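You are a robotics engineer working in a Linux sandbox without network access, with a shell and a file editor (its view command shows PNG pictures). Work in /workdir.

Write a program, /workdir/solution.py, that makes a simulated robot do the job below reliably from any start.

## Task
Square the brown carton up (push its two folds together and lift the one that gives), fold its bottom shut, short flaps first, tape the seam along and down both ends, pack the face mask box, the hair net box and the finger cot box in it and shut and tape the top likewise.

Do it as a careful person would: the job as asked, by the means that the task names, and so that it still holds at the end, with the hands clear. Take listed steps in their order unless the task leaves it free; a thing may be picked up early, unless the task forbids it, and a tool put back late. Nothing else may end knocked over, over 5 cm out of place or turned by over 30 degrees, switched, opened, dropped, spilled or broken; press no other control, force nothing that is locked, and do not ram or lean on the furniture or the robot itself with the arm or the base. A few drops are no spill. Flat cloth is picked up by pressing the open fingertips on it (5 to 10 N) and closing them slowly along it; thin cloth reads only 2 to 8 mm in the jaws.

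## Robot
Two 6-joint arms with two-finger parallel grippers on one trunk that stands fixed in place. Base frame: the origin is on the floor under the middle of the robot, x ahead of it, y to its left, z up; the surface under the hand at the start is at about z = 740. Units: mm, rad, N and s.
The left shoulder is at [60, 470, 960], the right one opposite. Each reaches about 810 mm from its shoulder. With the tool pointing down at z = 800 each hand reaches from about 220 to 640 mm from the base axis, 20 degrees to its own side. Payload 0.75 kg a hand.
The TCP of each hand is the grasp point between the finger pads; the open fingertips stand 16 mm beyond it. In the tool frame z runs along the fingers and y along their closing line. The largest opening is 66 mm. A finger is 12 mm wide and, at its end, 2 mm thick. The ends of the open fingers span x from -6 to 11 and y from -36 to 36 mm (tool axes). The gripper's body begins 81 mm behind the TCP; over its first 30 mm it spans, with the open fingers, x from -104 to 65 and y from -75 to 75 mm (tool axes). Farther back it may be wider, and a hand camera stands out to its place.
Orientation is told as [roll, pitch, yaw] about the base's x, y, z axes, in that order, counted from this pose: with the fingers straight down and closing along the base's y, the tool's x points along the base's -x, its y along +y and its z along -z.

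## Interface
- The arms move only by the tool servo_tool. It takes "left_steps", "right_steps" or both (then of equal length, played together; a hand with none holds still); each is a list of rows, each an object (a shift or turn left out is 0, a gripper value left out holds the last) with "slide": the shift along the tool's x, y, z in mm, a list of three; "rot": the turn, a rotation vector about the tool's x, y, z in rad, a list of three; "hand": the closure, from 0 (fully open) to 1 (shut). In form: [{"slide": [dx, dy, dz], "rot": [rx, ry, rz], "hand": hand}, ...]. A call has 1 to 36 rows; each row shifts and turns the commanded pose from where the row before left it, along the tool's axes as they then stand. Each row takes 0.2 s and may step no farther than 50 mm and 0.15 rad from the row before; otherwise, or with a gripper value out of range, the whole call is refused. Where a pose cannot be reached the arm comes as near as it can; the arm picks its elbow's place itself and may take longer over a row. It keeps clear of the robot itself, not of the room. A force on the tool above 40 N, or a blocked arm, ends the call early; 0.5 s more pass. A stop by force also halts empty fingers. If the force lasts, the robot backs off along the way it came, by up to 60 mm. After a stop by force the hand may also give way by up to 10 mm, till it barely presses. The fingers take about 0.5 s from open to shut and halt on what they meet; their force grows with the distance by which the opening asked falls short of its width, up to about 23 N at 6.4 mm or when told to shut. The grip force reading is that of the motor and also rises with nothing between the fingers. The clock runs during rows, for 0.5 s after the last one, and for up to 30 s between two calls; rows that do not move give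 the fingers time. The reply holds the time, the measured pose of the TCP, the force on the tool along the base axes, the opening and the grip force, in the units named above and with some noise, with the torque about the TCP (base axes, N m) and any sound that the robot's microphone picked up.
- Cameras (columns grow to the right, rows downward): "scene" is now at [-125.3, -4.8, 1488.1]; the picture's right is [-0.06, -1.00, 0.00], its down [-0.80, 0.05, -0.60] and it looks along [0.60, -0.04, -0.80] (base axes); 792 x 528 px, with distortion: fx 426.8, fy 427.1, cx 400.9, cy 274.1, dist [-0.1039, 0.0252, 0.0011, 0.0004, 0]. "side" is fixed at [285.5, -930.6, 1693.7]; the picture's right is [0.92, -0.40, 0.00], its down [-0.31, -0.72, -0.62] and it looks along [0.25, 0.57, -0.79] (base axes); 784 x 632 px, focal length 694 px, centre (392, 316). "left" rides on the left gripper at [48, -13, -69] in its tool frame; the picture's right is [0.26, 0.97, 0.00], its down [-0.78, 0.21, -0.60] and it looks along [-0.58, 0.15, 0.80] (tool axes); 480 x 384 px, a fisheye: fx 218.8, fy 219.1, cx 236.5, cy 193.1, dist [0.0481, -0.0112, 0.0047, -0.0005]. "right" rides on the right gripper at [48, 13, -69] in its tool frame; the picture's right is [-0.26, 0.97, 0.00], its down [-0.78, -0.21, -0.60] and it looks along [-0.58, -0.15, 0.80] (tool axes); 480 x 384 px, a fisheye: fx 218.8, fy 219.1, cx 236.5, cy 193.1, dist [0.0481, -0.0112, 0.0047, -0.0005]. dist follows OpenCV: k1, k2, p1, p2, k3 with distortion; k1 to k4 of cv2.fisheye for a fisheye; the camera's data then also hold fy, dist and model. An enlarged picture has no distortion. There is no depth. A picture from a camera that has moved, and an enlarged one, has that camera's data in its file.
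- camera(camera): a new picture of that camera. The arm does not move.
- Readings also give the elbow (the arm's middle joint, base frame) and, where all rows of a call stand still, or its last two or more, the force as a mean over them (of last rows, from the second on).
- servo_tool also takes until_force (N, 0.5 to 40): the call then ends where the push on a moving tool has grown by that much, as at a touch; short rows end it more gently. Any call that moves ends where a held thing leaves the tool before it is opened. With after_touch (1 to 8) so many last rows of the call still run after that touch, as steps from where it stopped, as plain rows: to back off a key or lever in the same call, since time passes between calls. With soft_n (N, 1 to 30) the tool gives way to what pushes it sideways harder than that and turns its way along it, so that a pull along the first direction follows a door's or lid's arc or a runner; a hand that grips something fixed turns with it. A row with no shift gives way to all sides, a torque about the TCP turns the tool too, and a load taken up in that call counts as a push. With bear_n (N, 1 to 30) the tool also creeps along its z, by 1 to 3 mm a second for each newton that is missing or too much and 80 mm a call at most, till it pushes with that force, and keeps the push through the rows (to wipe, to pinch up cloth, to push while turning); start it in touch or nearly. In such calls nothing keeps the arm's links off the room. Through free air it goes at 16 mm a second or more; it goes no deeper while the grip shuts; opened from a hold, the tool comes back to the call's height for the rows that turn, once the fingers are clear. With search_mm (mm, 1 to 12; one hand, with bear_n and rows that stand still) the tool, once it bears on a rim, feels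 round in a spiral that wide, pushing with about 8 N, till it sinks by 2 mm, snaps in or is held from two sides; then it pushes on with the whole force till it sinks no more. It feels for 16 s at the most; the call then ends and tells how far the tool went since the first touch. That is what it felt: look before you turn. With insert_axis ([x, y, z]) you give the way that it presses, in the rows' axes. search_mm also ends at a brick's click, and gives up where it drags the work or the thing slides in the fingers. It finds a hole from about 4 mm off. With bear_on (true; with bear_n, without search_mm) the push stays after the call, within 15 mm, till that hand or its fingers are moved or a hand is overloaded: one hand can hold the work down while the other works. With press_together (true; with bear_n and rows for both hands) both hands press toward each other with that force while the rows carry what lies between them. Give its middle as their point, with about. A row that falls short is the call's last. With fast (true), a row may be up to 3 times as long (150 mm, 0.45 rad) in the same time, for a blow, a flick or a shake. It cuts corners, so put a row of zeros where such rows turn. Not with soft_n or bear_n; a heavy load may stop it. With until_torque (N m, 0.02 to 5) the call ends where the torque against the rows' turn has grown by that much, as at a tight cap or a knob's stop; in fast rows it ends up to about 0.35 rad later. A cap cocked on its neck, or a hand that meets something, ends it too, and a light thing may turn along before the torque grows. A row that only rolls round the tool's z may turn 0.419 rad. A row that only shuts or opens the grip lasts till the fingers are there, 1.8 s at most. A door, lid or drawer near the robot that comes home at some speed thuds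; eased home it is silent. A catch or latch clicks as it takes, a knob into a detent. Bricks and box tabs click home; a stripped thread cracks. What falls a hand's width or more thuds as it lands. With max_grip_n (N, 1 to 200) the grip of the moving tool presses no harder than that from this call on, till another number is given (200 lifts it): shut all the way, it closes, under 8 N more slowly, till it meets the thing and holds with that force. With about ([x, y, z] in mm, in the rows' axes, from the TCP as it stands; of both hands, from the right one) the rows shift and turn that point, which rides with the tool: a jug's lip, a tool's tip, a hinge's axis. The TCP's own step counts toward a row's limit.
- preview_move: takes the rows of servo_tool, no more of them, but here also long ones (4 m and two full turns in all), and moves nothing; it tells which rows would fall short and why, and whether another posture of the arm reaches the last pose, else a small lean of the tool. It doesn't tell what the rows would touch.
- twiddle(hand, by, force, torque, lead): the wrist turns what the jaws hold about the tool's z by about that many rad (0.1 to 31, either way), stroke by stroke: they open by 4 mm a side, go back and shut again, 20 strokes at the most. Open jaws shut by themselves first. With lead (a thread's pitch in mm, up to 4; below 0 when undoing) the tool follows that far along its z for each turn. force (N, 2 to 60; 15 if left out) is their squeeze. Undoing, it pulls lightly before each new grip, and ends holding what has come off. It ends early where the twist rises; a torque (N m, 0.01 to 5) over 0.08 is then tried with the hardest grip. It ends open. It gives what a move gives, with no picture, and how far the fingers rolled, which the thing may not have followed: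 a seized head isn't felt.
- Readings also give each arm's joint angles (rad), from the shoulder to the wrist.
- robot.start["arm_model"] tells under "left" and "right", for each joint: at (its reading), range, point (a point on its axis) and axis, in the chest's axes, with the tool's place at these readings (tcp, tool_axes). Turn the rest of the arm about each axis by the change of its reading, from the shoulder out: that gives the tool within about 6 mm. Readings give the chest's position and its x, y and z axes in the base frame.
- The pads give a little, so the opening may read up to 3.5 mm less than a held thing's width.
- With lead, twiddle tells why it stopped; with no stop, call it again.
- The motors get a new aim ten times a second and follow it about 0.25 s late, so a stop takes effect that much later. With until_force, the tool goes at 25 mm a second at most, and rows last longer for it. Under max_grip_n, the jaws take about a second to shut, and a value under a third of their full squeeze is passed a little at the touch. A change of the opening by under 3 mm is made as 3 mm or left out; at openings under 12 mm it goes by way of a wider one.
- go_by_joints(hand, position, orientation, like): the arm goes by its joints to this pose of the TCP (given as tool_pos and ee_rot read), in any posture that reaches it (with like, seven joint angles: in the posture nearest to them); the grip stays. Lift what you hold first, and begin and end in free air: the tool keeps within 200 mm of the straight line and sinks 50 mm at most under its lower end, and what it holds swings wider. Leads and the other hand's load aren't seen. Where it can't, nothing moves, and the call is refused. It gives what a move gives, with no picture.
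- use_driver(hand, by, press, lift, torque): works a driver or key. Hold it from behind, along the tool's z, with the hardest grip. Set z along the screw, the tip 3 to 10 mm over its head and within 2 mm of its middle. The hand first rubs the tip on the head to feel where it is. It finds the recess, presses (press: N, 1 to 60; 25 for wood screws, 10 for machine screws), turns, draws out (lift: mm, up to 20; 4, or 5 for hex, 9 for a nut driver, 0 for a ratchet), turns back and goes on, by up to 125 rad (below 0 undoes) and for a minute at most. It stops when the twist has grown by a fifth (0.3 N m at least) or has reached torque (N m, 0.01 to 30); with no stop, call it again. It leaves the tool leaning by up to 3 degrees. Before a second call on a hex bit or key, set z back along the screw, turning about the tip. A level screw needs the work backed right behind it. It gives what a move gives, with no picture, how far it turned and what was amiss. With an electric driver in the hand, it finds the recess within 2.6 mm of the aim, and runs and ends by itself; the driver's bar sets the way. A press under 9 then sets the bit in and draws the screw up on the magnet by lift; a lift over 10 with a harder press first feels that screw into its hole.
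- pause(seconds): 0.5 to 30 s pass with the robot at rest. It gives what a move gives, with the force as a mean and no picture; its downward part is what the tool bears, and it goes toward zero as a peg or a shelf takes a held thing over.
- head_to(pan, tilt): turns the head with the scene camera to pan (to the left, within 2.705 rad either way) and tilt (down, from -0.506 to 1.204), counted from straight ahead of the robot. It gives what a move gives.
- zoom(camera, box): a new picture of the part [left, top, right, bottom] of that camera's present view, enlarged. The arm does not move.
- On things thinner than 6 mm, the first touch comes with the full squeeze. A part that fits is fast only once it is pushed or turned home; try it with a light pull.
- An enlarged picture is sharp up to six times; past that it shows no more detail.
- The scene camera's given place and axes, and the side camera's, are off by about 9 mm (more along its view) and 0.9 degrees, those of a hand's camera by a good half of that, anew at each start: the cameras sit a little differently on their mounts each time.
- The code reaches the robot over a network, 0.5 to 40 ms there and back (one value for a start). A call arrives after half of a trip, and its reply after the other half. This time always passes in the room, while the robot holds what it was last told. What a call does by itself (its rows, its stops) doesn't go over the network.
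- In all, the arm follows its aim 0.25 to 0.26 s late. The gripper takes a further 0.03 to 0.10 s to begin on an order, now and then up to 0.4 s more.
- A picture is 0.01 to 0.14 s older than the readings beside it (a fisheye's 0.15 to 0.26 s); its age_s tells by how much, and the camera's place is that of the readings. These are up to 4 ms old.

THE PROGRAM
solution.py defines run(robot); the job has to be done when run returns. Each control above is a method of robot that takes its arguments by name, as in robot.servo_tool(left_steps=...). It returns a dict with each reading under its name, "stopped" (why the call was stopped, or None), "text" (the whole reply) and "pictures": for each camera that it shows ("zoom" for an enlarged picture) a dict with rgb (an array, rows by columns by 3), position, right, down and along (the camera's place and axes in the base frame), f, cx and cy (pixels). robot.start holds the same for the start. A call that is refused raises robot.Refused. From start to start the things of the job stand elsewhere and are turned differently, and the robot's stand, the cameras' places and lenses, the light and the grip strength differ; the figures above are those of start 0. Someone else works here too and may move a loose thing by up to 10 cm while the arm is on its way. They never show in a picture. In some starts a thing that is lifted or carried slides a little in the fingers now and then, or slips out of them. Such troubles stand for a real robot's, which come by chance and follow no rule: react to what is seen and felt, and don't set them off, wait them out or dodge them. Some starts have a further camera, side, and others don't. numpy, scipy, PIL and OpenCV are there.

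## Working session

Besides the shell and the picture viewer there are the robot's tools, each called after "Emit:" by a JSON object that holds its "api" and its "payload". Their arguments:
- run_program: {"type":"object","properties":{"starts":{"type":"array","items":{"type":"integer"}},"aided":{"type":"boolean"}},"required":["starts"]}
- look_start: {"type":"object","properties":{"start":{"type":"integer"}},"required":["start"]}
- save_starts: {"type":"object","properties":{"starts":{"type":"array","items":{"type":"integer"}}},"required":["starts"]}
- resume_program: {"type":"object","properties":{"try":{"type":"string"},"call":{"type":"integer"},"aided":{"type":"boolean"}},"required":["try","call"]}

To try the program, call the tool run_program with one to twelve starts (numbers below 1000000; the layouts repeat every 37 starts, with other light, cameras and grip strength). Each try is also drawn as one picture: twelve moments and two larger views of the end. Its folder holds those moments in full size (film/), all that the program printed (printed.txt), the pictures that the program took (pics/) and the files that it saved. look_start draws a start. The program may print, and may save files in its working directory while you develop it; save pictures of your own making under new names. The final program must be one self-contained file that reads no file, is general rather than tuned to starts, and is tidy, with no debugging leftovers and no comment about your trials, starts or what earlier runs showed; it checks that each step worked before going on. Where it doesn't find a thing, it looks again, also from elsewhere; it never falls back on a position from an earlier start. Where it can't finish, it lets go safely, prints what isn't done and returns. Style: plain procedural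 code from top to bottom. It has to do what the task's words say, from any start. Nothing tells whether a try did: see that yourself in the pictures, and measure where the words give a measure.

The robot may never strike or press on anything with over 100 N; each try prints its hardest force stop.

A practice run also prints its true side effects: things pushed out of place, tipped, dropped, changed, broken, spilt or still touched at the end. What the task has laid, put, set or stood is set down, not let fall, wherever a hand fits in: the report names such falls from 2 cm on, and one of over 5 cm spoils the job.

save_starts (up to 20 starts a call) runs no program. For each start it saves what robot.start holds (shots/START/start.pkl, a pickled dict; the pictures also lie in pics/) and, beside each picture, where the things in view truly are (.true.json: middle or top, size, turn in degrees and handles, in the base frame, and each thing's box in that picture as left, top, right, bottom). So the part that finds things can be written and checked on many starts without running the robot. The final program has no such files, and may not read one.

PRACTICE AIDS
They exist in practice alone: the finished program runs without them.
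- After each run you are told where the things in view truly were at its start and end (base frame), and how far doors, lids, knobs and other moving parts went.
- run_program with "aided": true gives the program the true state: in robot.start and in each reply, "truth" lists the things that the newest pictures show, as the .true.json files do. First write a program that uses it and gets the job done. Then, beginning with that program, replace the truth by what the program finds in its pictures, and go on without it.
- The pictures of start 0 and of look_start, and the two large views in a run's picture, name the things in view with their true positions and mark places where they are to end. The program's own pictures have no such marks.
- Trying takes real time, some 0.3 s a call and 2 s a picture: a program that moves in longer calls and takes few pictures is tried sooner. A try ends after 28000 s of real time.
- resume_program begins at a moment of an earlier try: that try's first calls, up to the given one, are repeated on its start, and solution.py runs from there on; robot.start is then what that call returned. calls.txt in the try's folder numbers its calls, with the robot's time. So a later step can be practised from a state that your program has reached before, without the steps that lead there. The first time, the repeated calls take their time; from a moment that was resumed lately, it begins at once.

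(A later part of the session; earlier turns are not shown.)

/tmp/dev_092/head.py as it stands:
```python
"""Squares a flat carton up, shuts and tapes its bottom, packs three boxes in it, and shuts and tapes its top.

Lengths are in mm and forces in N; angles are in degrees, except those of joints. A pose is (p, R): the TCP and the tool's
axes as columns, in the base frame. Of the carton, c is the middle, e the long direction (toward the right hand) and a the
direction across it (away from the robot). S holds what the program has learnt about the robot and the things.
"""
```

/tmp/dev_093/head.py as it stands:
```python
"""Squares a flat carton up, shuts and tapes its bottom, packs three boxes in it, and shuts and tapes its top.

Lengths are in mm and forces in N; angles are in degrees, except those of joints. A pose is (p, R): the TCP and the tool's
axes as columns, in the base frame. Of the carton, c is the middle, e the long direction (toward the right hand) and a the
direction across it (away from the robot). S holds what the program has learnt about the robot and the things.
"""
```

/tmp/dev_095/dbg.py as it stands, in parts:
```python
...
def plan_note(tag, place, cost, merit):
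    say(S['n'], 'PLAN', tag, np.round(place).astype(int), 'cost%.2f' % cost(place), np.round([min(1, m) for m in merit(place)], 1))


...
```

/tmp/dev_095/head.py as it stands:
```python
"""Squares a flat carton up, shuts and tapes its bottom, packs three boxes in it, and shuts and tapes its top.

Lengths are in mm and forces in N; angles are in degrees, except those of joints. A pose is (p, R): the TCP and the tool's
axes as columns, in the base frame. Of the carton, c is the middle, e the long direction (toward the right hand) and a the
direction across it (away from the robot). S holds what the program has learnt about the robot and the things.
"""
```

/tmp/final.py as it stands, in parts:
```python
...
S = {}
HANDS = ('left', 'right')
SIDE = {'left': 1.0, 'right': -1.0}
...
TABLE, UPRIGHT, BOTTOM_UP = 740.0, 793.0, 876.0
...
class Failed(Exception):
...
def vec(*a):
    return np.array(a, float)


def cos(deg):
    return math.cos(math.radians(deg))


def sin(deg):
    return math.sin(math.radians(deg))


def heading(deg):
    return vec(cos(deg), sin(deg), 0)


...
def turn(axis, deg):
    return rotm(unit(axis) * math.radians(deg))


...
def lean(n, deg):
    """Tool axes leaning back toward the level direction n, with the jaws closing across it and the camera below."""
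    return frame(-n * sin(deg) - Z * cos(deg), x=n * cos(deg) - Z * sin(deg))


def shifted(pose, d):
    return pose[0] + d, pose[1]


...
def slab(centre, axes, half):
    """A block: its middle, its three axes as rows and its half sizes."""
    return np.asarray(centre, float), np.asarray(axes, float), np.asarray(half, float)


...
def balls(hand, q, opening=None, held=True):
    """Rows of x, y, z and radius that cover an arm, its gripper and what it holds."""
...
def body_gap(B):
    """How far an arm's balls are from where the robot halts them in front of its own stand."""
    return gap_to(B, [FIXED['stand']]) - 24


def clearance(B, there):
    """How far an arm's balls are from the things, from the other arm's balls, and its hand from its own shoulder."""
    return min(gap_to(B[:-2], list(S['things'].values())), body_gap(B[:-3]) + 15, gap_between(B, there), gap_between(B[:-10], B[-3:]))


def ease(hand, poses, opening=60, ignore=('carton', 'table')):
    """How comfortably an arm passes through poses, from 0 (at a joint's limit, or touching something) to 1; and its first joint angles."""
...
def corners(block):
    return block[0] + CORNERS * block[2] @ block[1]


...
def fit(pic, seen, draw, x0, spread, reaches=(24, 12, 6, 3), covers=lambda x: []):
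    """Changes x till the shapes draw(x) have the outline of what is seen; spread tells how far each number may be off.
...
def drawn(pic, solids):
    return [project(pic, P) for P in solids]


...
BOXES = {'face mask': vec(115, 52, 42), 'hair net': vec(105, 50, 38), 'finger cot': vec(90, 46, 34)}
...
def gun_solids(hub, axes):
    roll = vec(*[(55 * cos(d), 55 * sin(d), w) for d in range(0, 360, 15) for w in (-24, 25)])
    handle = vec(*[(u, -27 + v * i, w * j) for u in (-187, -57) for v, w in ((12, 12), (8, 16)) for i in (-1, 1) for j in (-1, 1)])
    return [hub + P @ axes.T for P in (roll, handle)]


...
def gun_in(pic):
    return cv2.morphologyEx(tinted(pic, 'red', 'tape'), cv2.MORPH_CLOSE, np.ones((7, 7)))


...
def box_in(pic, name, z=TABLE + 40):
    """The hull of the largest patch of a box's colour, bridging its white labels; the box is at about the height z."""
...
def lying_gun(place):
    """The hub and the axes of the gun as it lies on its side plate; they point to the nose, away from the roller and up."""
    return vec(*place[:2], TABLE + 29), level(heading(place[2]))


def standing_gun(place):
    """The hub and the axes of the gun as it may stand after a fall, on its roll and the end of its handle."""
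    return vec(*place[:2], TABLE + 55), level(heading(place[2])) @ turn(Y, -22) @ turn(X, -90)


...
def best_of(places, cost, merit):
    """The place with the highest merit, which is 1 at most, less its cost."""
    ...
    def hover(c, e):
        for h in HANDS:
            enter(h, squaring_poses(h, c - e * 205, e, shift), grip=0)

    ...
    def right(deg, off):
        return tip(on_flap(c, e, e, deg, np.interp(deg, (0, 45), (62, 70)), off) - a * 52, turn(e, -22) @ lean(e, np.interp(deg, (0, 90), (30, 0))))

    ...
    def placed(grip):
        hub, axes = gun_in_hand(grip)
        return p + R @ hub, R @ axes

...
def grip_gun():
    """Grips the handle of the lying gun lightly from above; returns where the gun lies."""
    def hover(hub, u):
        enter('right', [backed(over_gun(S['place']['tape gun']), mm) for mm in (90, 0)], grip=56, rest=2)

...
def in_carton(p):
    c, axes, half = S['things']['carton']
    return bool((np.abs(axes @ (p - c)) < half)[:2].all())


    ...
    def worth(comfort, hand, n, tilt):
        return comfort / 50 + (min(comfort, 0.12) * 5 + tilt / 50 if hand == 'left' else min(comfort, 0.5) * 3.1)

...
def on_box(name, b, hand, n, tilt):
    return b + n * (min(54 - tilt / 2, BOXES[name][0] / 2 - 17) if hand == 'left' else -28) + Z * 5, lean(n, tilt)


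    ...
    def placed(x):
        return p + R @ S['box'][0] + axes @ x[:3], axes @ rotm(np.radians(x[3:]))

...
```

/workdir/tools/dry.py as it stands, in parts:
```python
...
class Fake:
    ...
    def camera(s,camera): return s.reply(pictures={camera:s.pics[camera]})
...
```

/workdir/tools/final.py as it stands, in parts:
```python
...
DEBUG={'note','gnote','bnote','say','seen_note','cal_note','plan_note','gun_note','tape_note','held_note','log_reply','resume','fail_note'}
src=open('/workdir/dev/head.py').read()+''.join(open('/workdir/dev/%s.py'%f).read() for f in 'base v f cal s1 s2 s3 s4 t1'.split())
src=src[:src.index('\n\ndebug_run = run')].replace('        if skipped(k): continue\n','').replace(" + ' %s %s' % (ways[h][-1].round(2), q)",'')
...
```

```bash
sed -n 1780,2120p /tmp/final.py
```

```text
    return all(seen)


def tape(z, rest, aside):
    """Tapes the shut end, on which the left hand presses till it is tacked, and lays the gun down."""
    if not S['tacked']:
        go('left', aim('left'), rest=1, push=-Z * 16)
    check_hands()
    if holding('right'):
        go('right', shifted(aim('right'), Z * 70), step=12, push=NOTHING)
        put_gun(S[rest])
    withdraw('right')
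    if 'tape gun' in S['fallen']:
        tip_gun()
    c, e, _, _ = find_standing(z, [90] * 4, free=['right'])
    S['things']['carton'], S['aside'] = upright(vec(*c[:2], TABLE), e, (126, 90, z + 55 - TABLE)), aside
    take_gun()
    if not S['tacked']:
        tack(c, e)
    lay_strip(c, e)
    put_gun(S[rest])
    if not is_taped(z):
        raise Failed('the tape does not lie along the seam and down both ends')


# ---------------------------------------------------------------- turning over and packing

def flipping_rolls(hand):
    """The right hand rolls the carton either way round, while it spins on the left fingertips."""
    if hand == 'left':
        return [lambda e, t: lean(-e, 82)]
    return [lambda e, t, way=way: turn(e, way * 180 * (1 - t)) @ lean(e, 99 - 18 * t) for way in (-1, 1)]


def flipping_stations(c, e, c2, e2):
    return turning_stations(vec(*c[:2], BOTTOM_UP - 24), e, vec(*c2[:2], UPRIGHT + 24), e2, 915)


def gun_rest():
    """A place for the gun, its present one if that will do, where it is not in the way of turning the carton over."""
    def cost(place):
        return np.linalg.norm(place_change(S['place']['tape gun'], place) * (1, 1, 2)) / 1500

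    def merit(place):
        yield from gun_room(place)
        S['things'].update(gun_blocks(place))
        yield best_roll('right', flipping_rolls('right'), flipping_stations(*S['work'], *S['work'])[::2])[0] / 0.7
        yield min(slack('right', raising(place))[0], slack('right', laying(place, HANGING))[0]) / 0.2

    things = dict(S['things'])
    S['things']['carton'] = upright(S['work'][0] + Z * BOTTOM_UP, S['work'][1], (126, 90, 137))
    place = best_of([S['place']['tape gun']] + [vec(x, y, yaw) for x in range(400, 561, 20) for y in range(-680, -440, 20) for yaw in (0, 20)], cost, merit)
    S['things'] = things
    return place


def flip():
    """Turns the carton on its taped bottom."""
    c2, e2 = S['work']
    withdraw(*HANDS)
    c, e, _, _ = find_standing(BOTTOM_UP, [90] * 4)
    S['things']['carton'] = upright(vec(*c[:2], TABLE), e, (126, 90, 190))
    move([aim('left')], [aim('right')], grip={'left': 0, 'right': 60})
    turn_over({h: flipping_rolls(h) for h in HANDS}, flipping_stations(c, e, c2, e2))
    S['things']['carton'], S['place']['carton'] = upright(vec(*c2[:2], UPRIGHT), e2, (126, 90, 140)), vec(*c2[:2], azimuth(e2))


def size_of(name):
    return S['size'].get(name, BOXES[name])


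def hold_box(hand, name, centre, axes):
    """Notes where a box is in a hand's own frame; axes has its length, width and height as columns."""
    p, R = pose(hand)
    centre = centre + axes[:, 1] * ((p - centre) @ axes[:, 1])
    S['carried'], S['box'] = name, (R.T @ (centre - p), R.T @ axes)
    S['held'][hand] = np.array([np.r_[R.T @ (centre + axes[:, 0] * k * (BOXES[name][0] / 2 - 22) - p), 36] for k in (-1, 0, 1)])


def box_at(centre, axes):
    """The pose of the hand that has the box, for the box to be at a place."""
    R = axes @ S['box'][1].T
    return centre - R @ S['box'][0], R


def in_carton(p):
    c, axes, half = S['things']['carton']
    return bool((np.abs(axes @ (p - c)) < half)[:2].all())


def box_grips(name, b, d):
    """The ways to grip a box, the best first: its ease, the hand, the level direction that the hand leans to, and by how much.
    The left hand leans outward on one end and leaves the other end to the right hand, which alone reaches into the carton."""
    def worth(comfort, hand, n, tilt):
        return comfort / 50 + (min(comfort, 0.12) * 5 + tilt / 50 if hand == 'left' else min(comfort, 0.5) * 3.1)

    grips = [('right', n, 0) for n in (d, -d)] + [('left', n, tilt) for tilt in (52, 46, 40) for n in (d, -d) if not in_carton(b)]
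    if in_carton(b):
        grips = [g for g in grips if g[1] @ (b - S['things']['carton'][0]) >= 0]
    eases = [ease(g[0], [shifted(on_box(name, b, *g), Z * up) for up in (70, 0)], 66, ('table', 'back', 'tray', *BOXES) + ('carton',) * in_carton(b))[0] for g in grips]
    return [g for _, g in sorted(zip(eases, grips), key=lambda t: -worth(t[0], *t[1]))]


def on_box(name, b, hand, n, tilt):
    return b + n * (min(54 - tilt / 2, BOXES[name][0] / 2 - 17) if hand == 'left' else -28) + Z * 5, lean(n, tilt)


def off_neighbours(name, at):
    """A pose for gripping a box, moved as far along the closing line as it takes to keep the fingertips off the other boxes."""
    def room(mm):
        tips = vec(*[(*at[0] + at[1] @ vec(x, mm + y, 12), 0) for x in (-6, 11) for y in (-35, 35)])
        return min(6, gap_to(tips, others)) - abs(mm) / 10

    others, play = [S['things'][other] for other in BOXES if other != name and other in S['things']], 30 - size_of(name)[1] / 2
    return shifted(at, at[1][:, 1] * max(np.linspace(-play, play, 9), key=room)) if others else at


def grasp(hand, name):
    """Shuts a hand gently on a box; the opening tells which side of it is up."""
    jaws(hand, 0, max_grip_n=10)
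    if not BOXES[name][2] - 6 < width(hand) < BOXES[name][1] + 5:
        raise Failed('the %s box was missed' % name)
    S['size'][name] = BOXES[name][[0, 1, 2] if width(hand) + 1 > BOXES[name][1:].mean() else [0, 2, 1]]


def pick_box(name):
    def hover(b, d):
        grip[:] = next(g for g in box_grips(name, b, d) if g[0] == hand)
        enter(hand, [shifted(on_box(name, b, *grip), Z * up) for up in (height, 0)], grip=66, rest=3)

    for other in BOXES:
        if other != name and other in S['things']:
            with suppress(Failed):
                find_box(other)
    grip, (b, d) = [], find_box(name)
    hand, height = box_grips(name, b, d)[0][0], 200 if in_carton(b) else 70
    b, d = hovering((b, d), lambda **options: find_box(name, **options), hover, hand)
    n, axes = d * np.sign(d @ grip[1]), S['things'][name][1].T
    at = off_neighbours(name, on_box(name, b, hand, n, grip[2]))
    go(hand, shifted(at, Z * (height - 25)))
    settle(hand)
    go(hand, at, step=10, rest=1)
    if lag(hand)[2] > -10:
        settle(hand)
    grasp(hand, name)
    del S['things'][name]
    hold_box(hand, name, b, axes if n @ d > 0 else axes * (-1, -1, 1))
    go(hand, shifted(at, Z * (height + 10)), step=15)


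def find_held_box(name, hand, pic):
    """Measures where a box is that a hand holds; returns its middle and axes."""
    def placed(x):
        return p + R @ S['box'][0] + axes @ x[:3], axes @ rotm(np.radians(x[3:]))

    def draw(x):
        return drawn(pic, [corners(slab(placed(x)[0], placed(x)[1].T, size_of(name) / 2))])

    p, R = pose(hand)
    axes = R @ S['box'][1]
    x, _, bad = fit(pic, box_in(pic, name, p[2] + 15), draw, np.zeros(6), (10, 3, 5, 2, 7, 2), (24, 24, 12, 6, 3))
    return placed(x * (bad < 0.6))


def hand_over(name):
    """Shows the box to the right hand, which takes it by its free end."""
    def taking(back):
        return centre + axes @ vec(-27 - back, 0, 6 + back * 0.65), axes @ lean(X, 0)

    centre, axes = vec(375, np.clip(S['things']['carton'][0][1] + 240, 20, 70), 965), turn(X, 18) @ level(Y)
    travel('left', box_at(centre, axes), pace=0.08)
    travel('right', (centre + axes @ vec(-72, 0, 88), axes @ turn(Y, -30) @ lean(X, 0)), grip=66)
    settle('left')
    drive({'right': [S['q']['right']] * 2})
    centre, axes = find_held_box(name, 'left', hand_look('right'))
    go('right', taking(40))
    settle('right')
    go('right', taking(0), step=10, rest=1)
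    settle('right')
    grasp('right', name)
    hold_box('right', name, centre, axes)
    unload('left')
    jaws('left', 66)
    go('left', backed(aim('left'), 110), step=20)


def berth(name):
    """Where a box goes in the carton, along it and above its floor: the first one left, another on it if the flaps will shut, and one right."""
    taken = list(S['packed'].values())
    if not taken:
        return -52, 0
    first = size_of(next(iter(S['packed'])))[2]
    if not any(floor for _, floor in taken) and (first + size_of(name)[2] < 87 or len(taken) > 1):
        return -52, first
    return 63, 0


def find_open(**options):
    """The middle and the long direction of the upright, open carton."""
    c, e, _, _ = find_standing(UPRIGHT, [0] * 4, **options)
    S['things']['carton'] = upright(c, e, (126, 90, 140))
    return c, e


def stow(name, c, e):
    """Lowers the box in the right hand into the carton, lets go, and looks whether it lies there."""
    def at(s, z):
        return box_at(c + e * np.sign(along) * s + Z * (z + size_of(name)[2] / 2 - 45), level(e * np.sign(along)))

    def hover(*carton):
        nonlocal c, e
        c, e = carton
        enter('right', [at(40, 215), at(abs(along), floor)], pace=0.08, rest=2)

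    along, floor = berth(name)
    c, e = hovering((c, e), find_open, hover, free=['left'], within=12)
    go('right', at(40, 130), step=15)
    settle('right')
    go('right', at(40, 100), at(abs(along), 90), at(abs(along), floor + 12), step=10)
    go('right', at(abs(along), floor - 3), step=4, rest=1)
    jaws('right', 66)
    unload('right')
    S['place'][name + ' box'] = vec(*(c + e * along)[:2], azimuth(e))
    go('right', at(abs(along), floor + 45), at(40, 130), at(40, 200), step=15, rest=2)
    pic, top = hand_look('right'), c + e * along + Z * (floor + size_of(name)[2] - 45)
    share = sampled(pic, box_in(pic, name, top[2]), top + table_grid(range(-15, 16, 5), range(-15, 16, 5), 0)).mean()
    if share < 0.3:
        raise Failed('the %s box is not seen in the carton' % name)
    S['packed'][name] = along, floor


def pack(name):
    """Takes a box from wherever it is, on the table or in a hand, and lays it in the carton."""
    check_hands()
    for h in HANDS[::-1]:
        if not holding(h):
            jaws(h, 66)
            withdraw(h)
    c, e = find_open(free=[h for h in HANDS if not holding(h)])
    if not any(map(holding, HANDS)):
        pick_box(name)
    if holding('left'):
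        hand_over(name)
    stow(name, c, e)


def set_down(hand, name):
    """Lays the box in a hand on a free spot of the table."""
    def at(place, up):
        return box_at(vec(*place[:2], TABLE + size_of(name)[2] / 2 + up), level(heading(place[2])))

    def merit(place):
        yield 1 if on_table([vec(*place[:2], 0) - X * 70]) else -9
        yield ease(hand, [at(place, 120), at(place, 15)], 66, ('table',))[0]

    place = best_of([(x, y * SIDE[hand], yaw) for x in (350, 420, 490) for y in range(50, 700, 70) for yaw in range(0, 360, 45)], lambda place: 0, merit)
    enter(hand, [at(place, 120), at(place, -3)])
    go(hand, at(place, 20))
    go(hand, at(place, -3), step=4, rest=1)
    jaws(hand, 66)
    unload(hand)


# ---------------------------------------------------------------- the job

def retried(action, tries):
    """Carries out an action with one set of arguments after another, till it works."""
    for arguments in tries[:-1]:
        try:
            return action(*arguments)
        except (Failed, S['robot'].Refused) as why:
            print('Once more, because', why)
    return action(*tries[-1])


def prepare():
    """Calibrates cameras and arms, finds the things and slides the flat carton to where it can be squared up."""
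    park(*HANDS)
    face_table()
    views = []
    for _ in range(2):
        survey(views)
        find_things()
        map_table()
        S['work'] = work_place()
        lay_out(*S['work'])
    S['rest'] = gun_rest()


def square(height, newtons):
    withdraw(*HANDS)
    lock_square(*square_up(lay_out(*S['work']), height, newtons))


def shut(z, creased):
    withdraw(*HANDS)
    c, e, _, _ = find_standing(z, (42 * creased, 0, 0, 0))
    fold_short_flaps(c, e, creased)
    fold_long_flaps(c, e)
    park('right')
    S['tacked'] = False


def let_go():
    """Lays down what the hands hold and takes them out of the way."""
    for h in HANDS[::-1]:
        try:
            check_hands()
            if holding(h):
                go(h, shifted(aim(h), Z * 70), step=12, push=NOTHING)
                put_gun(S['home']) if S['carried'] == 'tape gun' else set_down(h, S['carried'])
            withdraw(h)
        except Exception as why:
            print('The %s hand is not clear: %s' % (h, why))


def run(robot):
    begin(robot)
    steps = [('finding the things', prepare, [()] * 2),
             ('squaring the carton up', square, [(10, 17), (8.5, 20), (11.5, 19), (10, 22)]),
             ('standing it bottom up', stand_up, [()] * 3),
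             ('folding its bottom shut', shut, [(BOTTOM_UP, True)] * 3),
             ('taping its bottom', tape, [(BOTTOM_UP, 'rest', aside) for aside in (-2, 6, -10, -2)]),
             ('turning it upright', flip, [()] * 3),
             *[('packing the %s box' % name, pack, [(name,)] * 6) for name in BOXES],
             ('folding its top shut', shut, [(UPRIGHT, False)] * 3),
             ('taping its top', tape, [(UPRIGHT, 'home', aside) for aside in (3, 11, -5, 3)]),
             ('taking the hands away', withdraw, [HANDS] * 2)]
    for k, (_, action, tries) in enumerate(steps):
        try:
            retried(action, tries)
        except Exception as why:
            print('Stopped, because', why)
            let_go()
            print('Not done:', ', '.join(name for name, _, _ in steps[k:]))
            return
    print('The carton is packed and taped shut.')
```

```bash
cd /workdir; awk 'length>140{print FILENAME":"FNR": "length}' /tmp/final.py | wc -l;  awk 'length>140{print FNR": "$0}' /tmp/final.py; grep -n "ground = best_of" -A3 dev/s3.py; cat mk.sh; cat tools/sub.py
```

```text
28
165:     both = [vec(s * az, q1, q2, s * math.atan2(k * M[1, 0], -k * M[2, 0]), k * q4, s * math.atan2(k * M[0, 1], k * M[0, 2])) for k in (1, -1)]
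279:     S.update(robot=robot, last=robot.start, heard=[], things=dict(FIXED, clutter=CLUTTER), loose=set(HANDS), scene=np.zeros(6), fallen=set())
312:         reply = take(S['robot'].go_by_joints(hand=hand, position=p.tolist(), orientation=rpy.tolist(), like=np.insert(order, 2, 0).tolist()))
458:     return min(1, least / 0.2, (gap + 4) / 24, (body_gap(np.vstack(B[:, -7:])) + 4) / 16, (B[:, 8:, 2] - B[:, 8:, 3] - TABLE).min() / 15), way[0]
478:         nodes += [ends[0] + (goal - ends[0]) * rng.random() + (rng.normal(0, 1, 6) - vec(0, 1, 0, 0, 0, 0)) * spread for _ in range(40 * bool(spread))]
619:     pic = dict(pic, smooth=cv2.GaussianBlur(np.float32(pic['rgb']), (0, 0), 0.6), hue=np.degrees(np.arctan2(v, u)), chroma=np.hypot(u, v), light=rgb.max(2))
669:     fingers = np.vstack([np.linspace((2, s * (width(hand) / 2 + 1), 13, 9), (-2, s * (width(hand) / 2 + 15), -40, 22), 12) for s in (-1, 1)])
697:     rows = [(i, j, (k + 0.5) / count, *unit(n)) for h, normal in zip(hulls[:len(shapes)], normals) for i, j, n in zip(h, np.roll(h, -1), normal)
785:             solids.append(corners(slab(mid + end * half + flap * 43, [along, flap, end * sin(deg) + out * cos(deg)], (length - 3, 43, 1.75))))
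858:         if margin(q) > 0.15 and q[2] < 2.3 and q[4] > 0.3 and abs(q[3]) < 1.5 and abs(q[5]) < 2.2 and camera[2] > TABLE + 240 and camera[0] > 200:
885:             x = seek(pic, seen_in(pic), lambda x: drawn(pic, solids(x)), x, np.mean(solids(x0)[0][:, 2]), range(-most_turn, most_turn + 1, step))
888:         x, weight, bad = fit(pic, seen_in(pic), lambda x: drawn(pic, solids(x)), x, (20, 20, 6, *spread), covers=lambda x: drawn(pic, covers(x)))
945:     x = locate('tape gun', lambda x: gun_solids(*lying_gun(x)), gun_in, covers=lambda x: gun_covers(*lying_gun(x))[:1], most=most, **options)
953:     x = locate(name + ' box', lambda x: [corners(box_block(name, *x))], lambda pic: box_in(pic, name), spread, (4, 0, 0), most=0.5, **options)
1100:     x, y, yaw = best_of([(x, y, yaw) for x in range(325, 470, 10) for y in range(-275, -130, 10) for yaw in range(-74, -55, 3)], cost, merit)
1139:     return max(ways, key=lambda way: min(enough, *map(room, [start] + way, way)) - np.abs(np.diff([start] + way, axis=0) * (1, 1, 3)).sum() / 100 - len(way))
1163:     spots = {'left': max(((-180, 0), (-160, 100), (-90, 110), (-160, -100)), key=comfort), 'right': (130, 0)} if turning else {'right': (15, 0)}
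1164:     hovering((vec(*here[:2], TABLE), heading(here[2])), find_flat, lambda c, e: [travel(h, on(h, S['place']['carton'], 60), grip=0) for h in spots])
1283:     return tip(c - e * 121.75 - a * 47 + (e * sin(deg) - a * cos(deg)) * 68 + out * off + Z * 15, lean(-e * cos(swing) - a * sin(swing), 75))
1310:     """The squeezed line's point and direction, the share of the turn done and the fingers' gap, from before lifting to after setting down."""
1417:         return tip(on_flap(c, e, e, deg, np.interp(deg, (0, 45), (62, 70)), off) - a * 52, turn(e, -22) @ lean(e, np.interp(deg, (0, 90), (30, 0))))
1501: GUN = vec(*[(29 * cos(d), 29 * sin(d), 0, 32) for d in range(0, 360, 60)], (60, -40, 0, 34), (105, -50, 0, 30), (-70, -27, 0, 19), (-170, -27, 0, 19))
1526:         tried.append(fit(pic, gun_in(pic), lambda x: drawn(pic, gun_solids(*placed(x))), S['grip'] * (1, 0, 1, 1, 0, 0) + (0, -27, 0, deg, 0, 0),
1586:         x = locate('tape gun', lambda x: gun_solids(*standing_gun(x)), gun_in, covers=lambda x: gun_covers(*standing_gun(x)), free=['right'], most=0.5)
1831:     place = best_of([S['place']['tape gun']] + [vec(x, y, yaw) for x in range(400, 561, 20) for y in range(-680, -440, 20) for yaw in (0, 20)], cost, merit)
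1879:     eases = [ease(g[0], [shifted(on_box(name, b, *g), Z * up) for up in (70, 0)], 66, ('table', 'back', 'tray', *BOXES) + ('carton',) * in_carton(b))[0] for g in grips]
1967:     """Where a box goes in the carton, along it and above its floor: the first one left, another on it if the flaps will shut, and one right."""
2035:     place = best_of([(x, y * SIDE[hand], yaw) for x in (350, 420, 490) for y in range(50, 700, 70) for yaw in range(0, 360, 45)], lambda place: 0, merit)
82:    ground = best_of(grounds, cost, merit); plan_note('ground', ground, cost, merit)
83-    return ground
84-
85-
#!/bin/bash
cd /workdir; cat dev/base.py dev/v.py dev/f.py dev/cal.py dev/dbg.py dev/s1.py dev/s2.py dev/s3.py dev/s4.py "$@" > solution.py; python3 -m py_compile solution.py; python3 -m pyflakes solution.py 2>/dev/null | head
def sub(f, a, b, n=1):
    f = '/workdir/' + f
    s = open(f).read()
    assert s.count(a) == n, (f, a[:60], s.count(a))
    open(f, 'w').write(s.replace(a, b))
```

```bash
cd /workdir; cp /tmp/final.py /tmp/final_before.py; cat > /tmp/wrap.py <<'EOF'
import glob
files = ['dev/%s.py' % f for f in 'base v f cal s1 s2 s3 s4 t1'.split()]
def rep(a, b):
    hits = [f for f in files if a in open('/workdir/' + f).read()]
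    assert len(hits) == 1, (a, hits)
    s = open('/workdir/' + hits[0]).read()
    assert s.count(a) == 1, (a, s.count(a))
    open('/workdir/' + hits[0], 'w').write(s.replace(a, b))
def br(a, b, n):
    rep(a + ' ' + b, a + '\n' + ' ' * n + b)
br("k * M[0, 2]))", "for k in (1, -1)]", 12)
br("loose=set(HANDS),", "scene=np.zeros(6), fallen=set())", 13)
br("orientation=rpy.tolist(),", "like=np.insert(order, 2, 0).tolist()))", 45)
br("(body_gap(np.vstack(B[:, -7:])) + 4) / 16,", "(B[:, 8:, 2]", 15)
br("vec(0, 1, 0, 0, 0, 0)) * spread", "for _ in range(40", 18)
br("(0, 0), 0.6),", "hue=np.degrees", 15)
br("-40, 22), 12)", "for s in (-1, 1)])", 25)
br("for h, normal in zip(hulls[:len(shapes)], normals)", "for i, j, n in zip(h, np.roll(h, -1), normal)", 12)
rep("np.roll(h, -1), normal)\n            for count in", "np.roll(h, -1), normal) for count in")
rep("""            solids.append(corners(slab(mid + end * half + flap * 43, [along, flap, end * sin(deg) + out * cos(deg)], (length - 3, 43, 1.75))))""",
    """            face = end * sin(deg) + out * cos(deg)
            solids.append(corners(slab(mid + end * half + flap * 43, [along, flap, face], (length - 3, 43, 1.75))))""")
rep("""abs(q[5]) < 2.2 and camera[2] > TABLE + 240 and camera[0] > 200:
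            if clearance(balls(hand, q), there) > 60:""", """abs(q[5]) < 2.2:
            if camera[2] > TABLE + 240 and camera[0] > 200 and clearance(balls(hand, q), there) > 60:""")
br("np.mean(solids(x0)[0][:, 2]),", "range(-most_turn", 21)
br("x, (20, 20, 6, *spread),", "covers=lambda x: drawn(pic, covers(x)))", 29)
br("lambda x: gun_solids(*lying_gun(x)), gun_in,", "covers=", 15)
br("lambda pic: box_in(pic, name),", "spread, (4, 0, 0)", 15)
rep("""    x, y, yaw = best_of([(x, y, yaw) for x in range(325, 470, 10) for y in range(-275, -130, 10) for yaw in range(-74, -55, 3)], cost, merit)""",
    """    places = [(x, y, yaw) for x in range(325, 470, 10) for y in range(-275, -130, 10) for yaw in range(-74, -55, 3)]
    x, y, yaw = best_of(places, cost, merit)""")
rep("""    return max(ways, key=lambda way: min(enough, *map(room, [start] + way, way)) - np.abs(np.diff([start] + way, axis=0) * (1, 1, 3)).sum() / 100 - len(way))""",
    """    return max(ways, key=lambda way: min(enough, *map(room, [start] + way, way))
               - np.abs(np.diff([start] + way, axis=0) * (1, 1, 3)).sum() / 100 - len(way))""")
rep("""    spots = {'left': max(((-180, 0), (-160, 100), (-90, 110), (-160, -100)), key=comfort), 'right': (130, 0)} if turning else {'right': (15, 0)}""",
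    """    spots = {'right': (15, 0)}
    if turning:
        spots = {'left': max(((-180, 0), (-160, 100), (-90, 110), (-160, -100)), key=comfort), 'right': (130, 0)}""")
br("heading(here[2])), find_flat,", "lambda c, e: [travel", 13)
br("out * off + Z * 15,", "lean(-e * cos(swing)", 15)
rep('''the share of the turn done and the fingers' gap, from before lifting to after setting down."""''', '''the share of the turn done and the fingers' gap, from lifting to setting down."""''')
br("(62, 70)), off) - a * 52,", "turn(e, -22)", 19)
br("for d in range(0, 360, 60)],", "(60, -40, 0, 34)", 10)
rep("""        tried.append(fit(pic, gun_in(pic), lambda x: drawn(pic, gun_solids(*placed(x))), S['grip'] * (1, 0, 1, 1, 0, 0) + (0, -27, 0, deg, 0, 0),""",
    """        guess = S['grip'] * (1, 0, 1, 1, 0, 0) + (0, -27, 0, deg, 0, 0)
        tried.append(fit(pic, gun_in(pic), lambda x: drawn(pic, gun_solids(*placed(x))), guess,""")
br("lambda x: gun_solids(*standing_gun(x)), gun_in,", "covers=", 19)
rep("""    place = best_of([S['place']['tape gun']] + [vec(x, y, yaw) for x in range(400, 561, 20) for y in range(-680, -440, 20) for yaw in (0, 20)], cost, merit)""",
    """    places = [vec(x, y, yaw) for x in range(400, 561, 20) for y in range(-680, -440, 20) for yaw in (0, 20)]
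    place = best_of([S['place']['tape gun']] + places, cost, merit)""")
rep("""    eases = [ease(g[0], [shifted(on_box(name, b, *g), Z * up) for up in (70, 0)], 66, ('table', 'back', 'tray', *BOXES) + ('carton',) * in_carton(b))[0] for g in grips]""",
    """    ignore = ('table', 'back', 'tray', *BOXES) + ('carton',) * in_carton(b)
    eases = [ease(g[0], [shifted(on_box(name, b, *g), Z * up) for up in (70, 0)], 66, ignore)[0] for g in grips]""")
rep("the first one left, another on it if the flaps will shut, and one right.", "the first left, another on it if the flaps will shut, one right.")
rep("""    place = best_of([(x, y * SIDE[hand], yaw) for x in (350, 420, 490) for y in range(50, 700, 70) for yaw in range(0, 360, 45)], lambda place: 0, merit)""",
    """    places = [(x, y * SIDE[hand], yaw) for x in (350, 420, 490) for y in range(50, 700, 70) for yaw in range(0, 360, 45)]
    place = best_of(places, lambda _: 0, merit)""")
rep("""    ground = best_of(grounds, cost, merit); plan_note('ground', ground, cost, merit)
    return ground""", """    return best_of(grounds, cost, merit)""")
rep("    def hover(hub, u):", "    def hover(*_):")
rep("    def worth(comfort, hand, n, tilt):", "    def worth(comfort, hand, _, tilt):")
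EOF
cp -r dev /tmp/dev_prewrap; python3 /tmp/wrap.py && python3 tools/final.py /tmp/final.py; awk 'length>140{print FNR": "$0}' /tmp/final.py; grep -n "def hover(c, e)" -A3 /tmp/final.py
```

```text
/tmp/final.py 2140 lines, longest 140
undefined set() unused set()
hover unused {'c', 'e'}
1244:    def hover(c, e):
1245-        for h in HANDS:
1246-            enter(h, squaring_poses(h, c - e * 205, e, shift), grip=0)
1247-
```

```bash
cd /workdir; python3 tools/final.py; cp solution.py /tmp/final_096.py; grep -n "truth\|open(\|say(\|note(" solution.py | head; free -m
```

```text
/workdir/solution.py 2140 lines, longest 140
undefined set() unused set()
hover unused {'e', 'c'}
2000:def find_open(**options):
2041:    c, e = find_open(free=[h for h in HANDS if not holding(h)])
               total        used        free      shared  buff/cache   available
Mem:            3984         409        3282          13         557        3574
Swap:              0           0           0
```

Emit:
{"api": "run_program", "payload": {"starts": [150,151,152,153,154,155,156,157,158,159,160,161]}}

```text
start 150: the program ran to its end; ended at 1187 s after 738 calls; force stops 0; side effects: none; picture: runs/096_start150/film.png
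truly, at the start (base frame, mm): brown carton middle [442.0, -47.0, 742.0], turned -85.0 degrees; face mask box middle [611.0, 201.0, 765.0], turned -104.0 degrees; brown carton inside top [397.0, -50.0, 828.0], turned -85.0 degrees; hair net box middle [526.0, 223.0, 763.0], turned -104.0 degrees; finger cot box middle [443.0, 243.0, 761.0], turned -104.0 degrees; brown carton front bottom flap middle [348.0, -54.0, 742.0], turned to 0.0 degrees (shut 90.0, open 0.0); brown carton left bottom flap middle [349.0, -19.0, 749.0], turned to 0.0 degrees (shut 90.0, open 0.0); brown carton left wall middle [439.0, -12.0, 749.0], turned to 2.0 degrees (shut 90.0, open 0.0); brown carton back bottom flap middle [362.0, -224.0, 752.0], turned to 0.0 degrees (shut 90.0, open 0.0); brown carton back wall middle [455.0, -216.0, 752.0], turned to 178.0 degrees (shut 90.0, open 0.0); brown carton right bottom flap middle [369.0, -258.0, 745.0], turned to -0.0 degrees (shut 90.0, open 0.0); brown carton right wall middle [458.0, -251.0, 745.0], turned to 2.0 degrees (shut 90.0, open 0.0); brown carton left top flap middle [529.0, -5.0, 749.0], turned to 0.0 degrees (shut 90.0, open 0.0); brown carton front top flap middle [535.0, -39.0, 742.0], turned to 0.0 degrees (shut 90.0, open 0.0); brown carton back top flap middle [549.0, -209.0, 752.0], turned to 0.0 degrees (shut 90.0, open 0.0); brown carton right top flap middle [548.0, -244.0, 745.0], turned to -0.0 degrees (shut 90.0, open 0.0)
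truly, at the end (base frame, mm): brown carton middle [454.0, -157.0, 792.0], turned -68.0 degrees; face mask box middle [358.0, -142.0, 768.0], turned -68.0 degrees; brown carton inside top [374.0, -189.0, 748.0], turned -68.0 degrees; hair net box middle [357.0, -141.0, 808.0], turned -69.0 degrees; finger cot box middle [396.0, -246.0, 764.0], turned 112.0 degrees; red tape gun middle [424.0, -409.0, 769.0], turned -3.0 degrees; brown carton right top flap middle [402.0, -265.0, 839.0], turned to 89.9 degrees (shut 90.0, open 0.0); brown carton right wall middle [419.0, -305.0, 792.0], turned to 87.7 degrees (shut 90.0, open 0.0); brown carton back top flap middle [335.0, -211.0, 843.0], turned to 90.2 degrees (shut 90.0, open 0.0); stock card middle [140.0, -867.0, 851.0], turned -176.0 degrees; brown carton back wall middle [295.0, -227.0, 792.0], turned to 92.3 degrees (shut 90.0, open 0.0); brown carton right bottom flap middle [402.0, -265.0, 745.0], turned to 89.7 degrees (shut 90.0, open 0.0)
truly, parts that move: brown carton front bottom flap turns from 90 (shut) to 0 (open) degrees: 0 at the start, -1.5 to 90.3 on the way, 90 at the end; brown carton left bottom flap turns from 90 (shut) to 0 (open) degrees: 0 at the start, 0 to 99.3 on the way, 89.7 at the end; brown carton left wall turns from 90 (shut) to 0 (open) degrees: 2 at the start, 2 to 115.8 on the way, 87.7 at the end; brown carton back bottom flap turns from 90 (shut) to 0 (open) degrees: 0 at the start, -1.5 to 90.3 on the way, 90 at the end; brown carton back wall turns from 90 (shut) to 0 (open) degrees: 178 at the start, 64.2 to 178 on the way, 92.3 at the end; brown carton right bottom flap turns from 90 (shut) to 0 (open) degrees: -0 at the start, -0 to 112.3 on the way, 89.7 at the end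; brown carton right wall turns from 90 (shut) to 0 (open) degrees: 2 at the start, 2 to 115.8 on the way, 87.7 at the end; brown carton left top flap turns from 90 (shut) to 0 (open) degrees: 0 at the start, 0 to 96.7 on the way, 89.9 at the end
The carton is packed and taped shut.

start 151: the program ran to its end; ended at 1230 s after 788 calls; force stops 0; side effects: none; picture: runs/096_start151/film.png
truly, at the start (base frame, mm): brown carton middle [261.0, -124.0, 742.0], turned -85.0 degrees; face mask box middle [300.0, 184.0, 765.0], turned 109.0 degrees; brown carton inside top [216.0, -128.0, 828.0], turned -85.0 degrees; hair net box middle [384.0, 213.0, 763.0], turned 109.0 degrees; finger cot box middle [465.0, 241.0, 761.0], turned 109.0 degrees; brown carton front top flap middle [354.0, -117.0, 742.0], turned to 0.0 degrees (shut 90.0, open 0.0); brown carton left top flap middle [347.0, -82.0, 749.0], turned to 0.0 degrees (shut 90.0, open 0.0); brown carton back top flap middle [368.0, -286.0, 752.0], turned to 0.0 degrees (shut 90.0, open 0.0); brown carton left wall middle [258.0, -89.0, 749.0], turned to 2.0 degrees (shut 90.0, open 0.0); brown carton back wall middle [274.0, -294.0, 752.0], turned to 178.0 degrees (shut 90.0, open 0.0); order tray middle [384.0, 213.0, 745.0], turned 109.0 degrees; brown carton front bottom flap middle [167.0, -132.0, 742.0], turned to 0.0 degrees (shut 90.0, open 0.0); brown carton left bottom flap middle [168.0, -97.0, 749.0], turned to 0.0 degrees (shut 90.0, open 0.0); brown carton back bottom flap middle [180.0, -301.0, 752.0], turned to 0.0 degrees (shut 90.0, open 0.0); red tape gun middle [320.0, -487.0, 769.0], turned 25.0 degrees; teal t-shirt middle [764.0, -157.0, 788.0], its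 own corners (two of the hem, then the upper outer ends) [[670.0, -166.0, 749.0], [774.0, -138.0, 746.0], [683.0, -286.0, 756.0], [695.0, -98.0, 745.0]], the middle of its top edge [874.0, -190.0, 749.0], 12% lying open
truly, at the end (base frame, mm): brown carton middle [451.0, -158.0, 792.0], turned -68.0 degrees; face mask box middle [355.0, -148.0, 768.0], turned 111.0 degrees; brown carton inside top [370.0, -190.0, 748.0], turned -68.0 degrees; hair net box middle [358.0, -146.0, 808.0], turned 111.0 degrees; finger cot box middle [394.0, -248.0, 764.0], turned -68.0 degrees; red tape gun middle [310.0, -493.0, 769.0], turned 26.0 degrees; brown carton right top flap middle [399.0, -267.0, 839.0], turned to 89.9 degrees (shut 90.0, open 0.0); brown carton right wall middle [416.0, -306.0, 792.0], turned to 87.7 degrees (shut 90.0, open 0.0); brown carton back top flap middle [332.0, -212.0, 843.0], turned to 90.2 degrees (shut 90.0, open 0.0); brown carton back wall middle [292.0, -228.0, 792.0], turned to 92.3 degrees (shut 90.0, open 0.0); carton leaflet middle [723.0, -592.0, 873.0], turned -104.0 degrees
truly, parts that move: brown carton front top flap turns from 90 (shut) to 0 (open) degrees: 0 at the start, -1.3 to 90.3 on the way, 90.2 at the end; brown carton left top flap turns from 90 (shut) to 0 (open) degrees: 0 at the start, 0 to 92 on the way, 89.9 at the end; brown carton back top flap turns from 90 (shut) to 0 (open) degrees: 0 at the start, -0.5 to 90.3 on the way, 90.2 at the end; brown carton left wall turns from 90 (shut) to 0 (open) degrees: 2 at the start, 2 to 115.3 on the way, 87.7 at the end; brown carton back wall turns from 90 (shut) to 0 (open) degrees: 178 at the start, 64.7 to 178 on the way, 92.3 at the end; brown carton front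 bottom flap turns from 90 (shut) to 0 (open) degrees: 0 at the start, -1.5 to 90.3 on the way, 90 at the end; brown carton left bottom flap turns from 90 (shut) to 0 (open) degrees: 0 at the start, 0 to 97.1 on the way, 89.7 at the end; brown carton back bottom flap turns from 90 (shut) to 0 (open) degrees: 0 at the start, -1.3 to 90.3 on the way, 90 at the end
Once more, because a move was stopped: stopped in row 6 (left hand): the held thing left the tool; the commanded pose is now the measured one
The carton is packed and taped shut.

start 152: the program ran to its end; ended at 1214 s after 749 calls; force stops 0; side effects: none; picture: runs/096_start152/film.png
truly, at the start (base frame, mm): brown carton middle [535.0, -202.0, 742.0], turned -88.0 degrees; face mask box middle [609.0, 122.0, 765.0], turned -93.0 degrees; brown carton inside top [490.0, -204.0, 828.0], turned -88.0 degrees; hair net box middle [521.0, 127.0, 763.0], turned -93.0 degrees; finger cot box middle [435.0, 132.0, 761.0], turned -93.0 degrees; brown carton left bottom flap middle [444.0, -170.0, 749.0], turned to 0.0 degrees (shut 90.0, open 0.0); brown carton front bottom flap middle [441.0, -205.0, 742.0], turned to 0.0 degrees (shut 90.0, open 0.0); order tray middle [521.0, 127.0, 745.0], turned -93.0 degrees; brown carton left wall middle [534.0, -167.0, 749.0], turned to 2.0 degrees (shut 90.0, open 0.0); brown carton back bottom flap middle [446.0, -375.0, 752.0], turned to 0.0 degrees (shut 90.0, open 0.0); brown carton right bottom flap middle [451.0, -410.0, 745.0], turned to -0.0 degrees (shut 90.0, open 0.0); brown carton back wall middle [540.0, -372.0, 752.0], turned to 178.0 degrees (shut 90.0, open 0.0); brown carton left top flap middle [624.0, -165.0, 749.0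], turned to 0.0 degrees (shut 90.0, open 0.0)
truly, at the end (base frame, mm): brown carton middle [454.0, -163.0, 792.0], turned -69.0 degrees; face mask box middle [357.0, -146.0, 768.0], turned -68.0 degrees; brown carton inside top [373.0, -194.0, 748.0], turned -69.0 degrees; hair net box middle [357.0, -146.0, 808.0], turned -69.0 degrees; finger cot box middle [397.0, -252.0, 764.0], turned 112.0 degrees; red tape gun middle [494.0, -624.0, 769.0], turned 26.0 degrees; brown carton right top flap middle [402.0, -271.0, 839.0], turned to 89.9 degrees (shut 90.0, open 0.0); brown carton right wall middle [419.0, -311.0, 792.0], turned to 87.7 degrees (shut 90.0, open 0.0); brown carton back top flap middle [335.0, -216.0, 843.0], turned to 90.2 degrees (shut 90.0, open 0.0); brown carton back wall middle [295.0, -232.0, 792.0], turned to 92.3 degrees (shut 90.0, open 0.0); brown carton front top flap middle [414.0, -178.0, 843.0], turned to 90.2 degrees (shut 90.0, open 0.0)
truly, parts that move: brown carton left bottom flap turns from 90 (shut) to 0 (open) degrees: 0 at the start, 0 to 103.7 on the way, 89.7 at the end; brown carton front bottom flap turns from 90 (shut) to 0 (open) degrees: 0 at the start, -1.5 to 90.3 on the way, 90 at the end; brown carton left wall turns from 90 (shut) to 0 (open) degrees: 2 at the start, 2 to 115.5 on the way, 87.7 at the end; brown carton back bottom flap turns from 90 (shut) to 0 (open) degrees: 0 at the start, -2.1 to 90.3 on the way, 90 at the end; brown carton right bottom flap turns from 90 (shut) to 0 (open) degrees: -0 at the start, -0 to 116.5 on the way, 89.7 at the end; brown carton back wall turns from 90 (shut) to 0 (open) degrees: 178 at the start, 64.5 to 178 on the way, 92.3 at the end; brown carton left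 top flap turns from 90 (shut) to 0 (open) degrees: 0 at the start, 0 to 97 on the way, 89.9 at the end; brown carton front top flap turns from 90 (shut) to 0 (open) degrees: 0 at the start, -1.9 to 90.3 on the way, 90.2 at the end
The carton is packed and taped shut.

start 153: the program ran to its end; ended at 1249 s after 721 calls; force stops 0; side effects: none; picture: runs/096_start153/film.png
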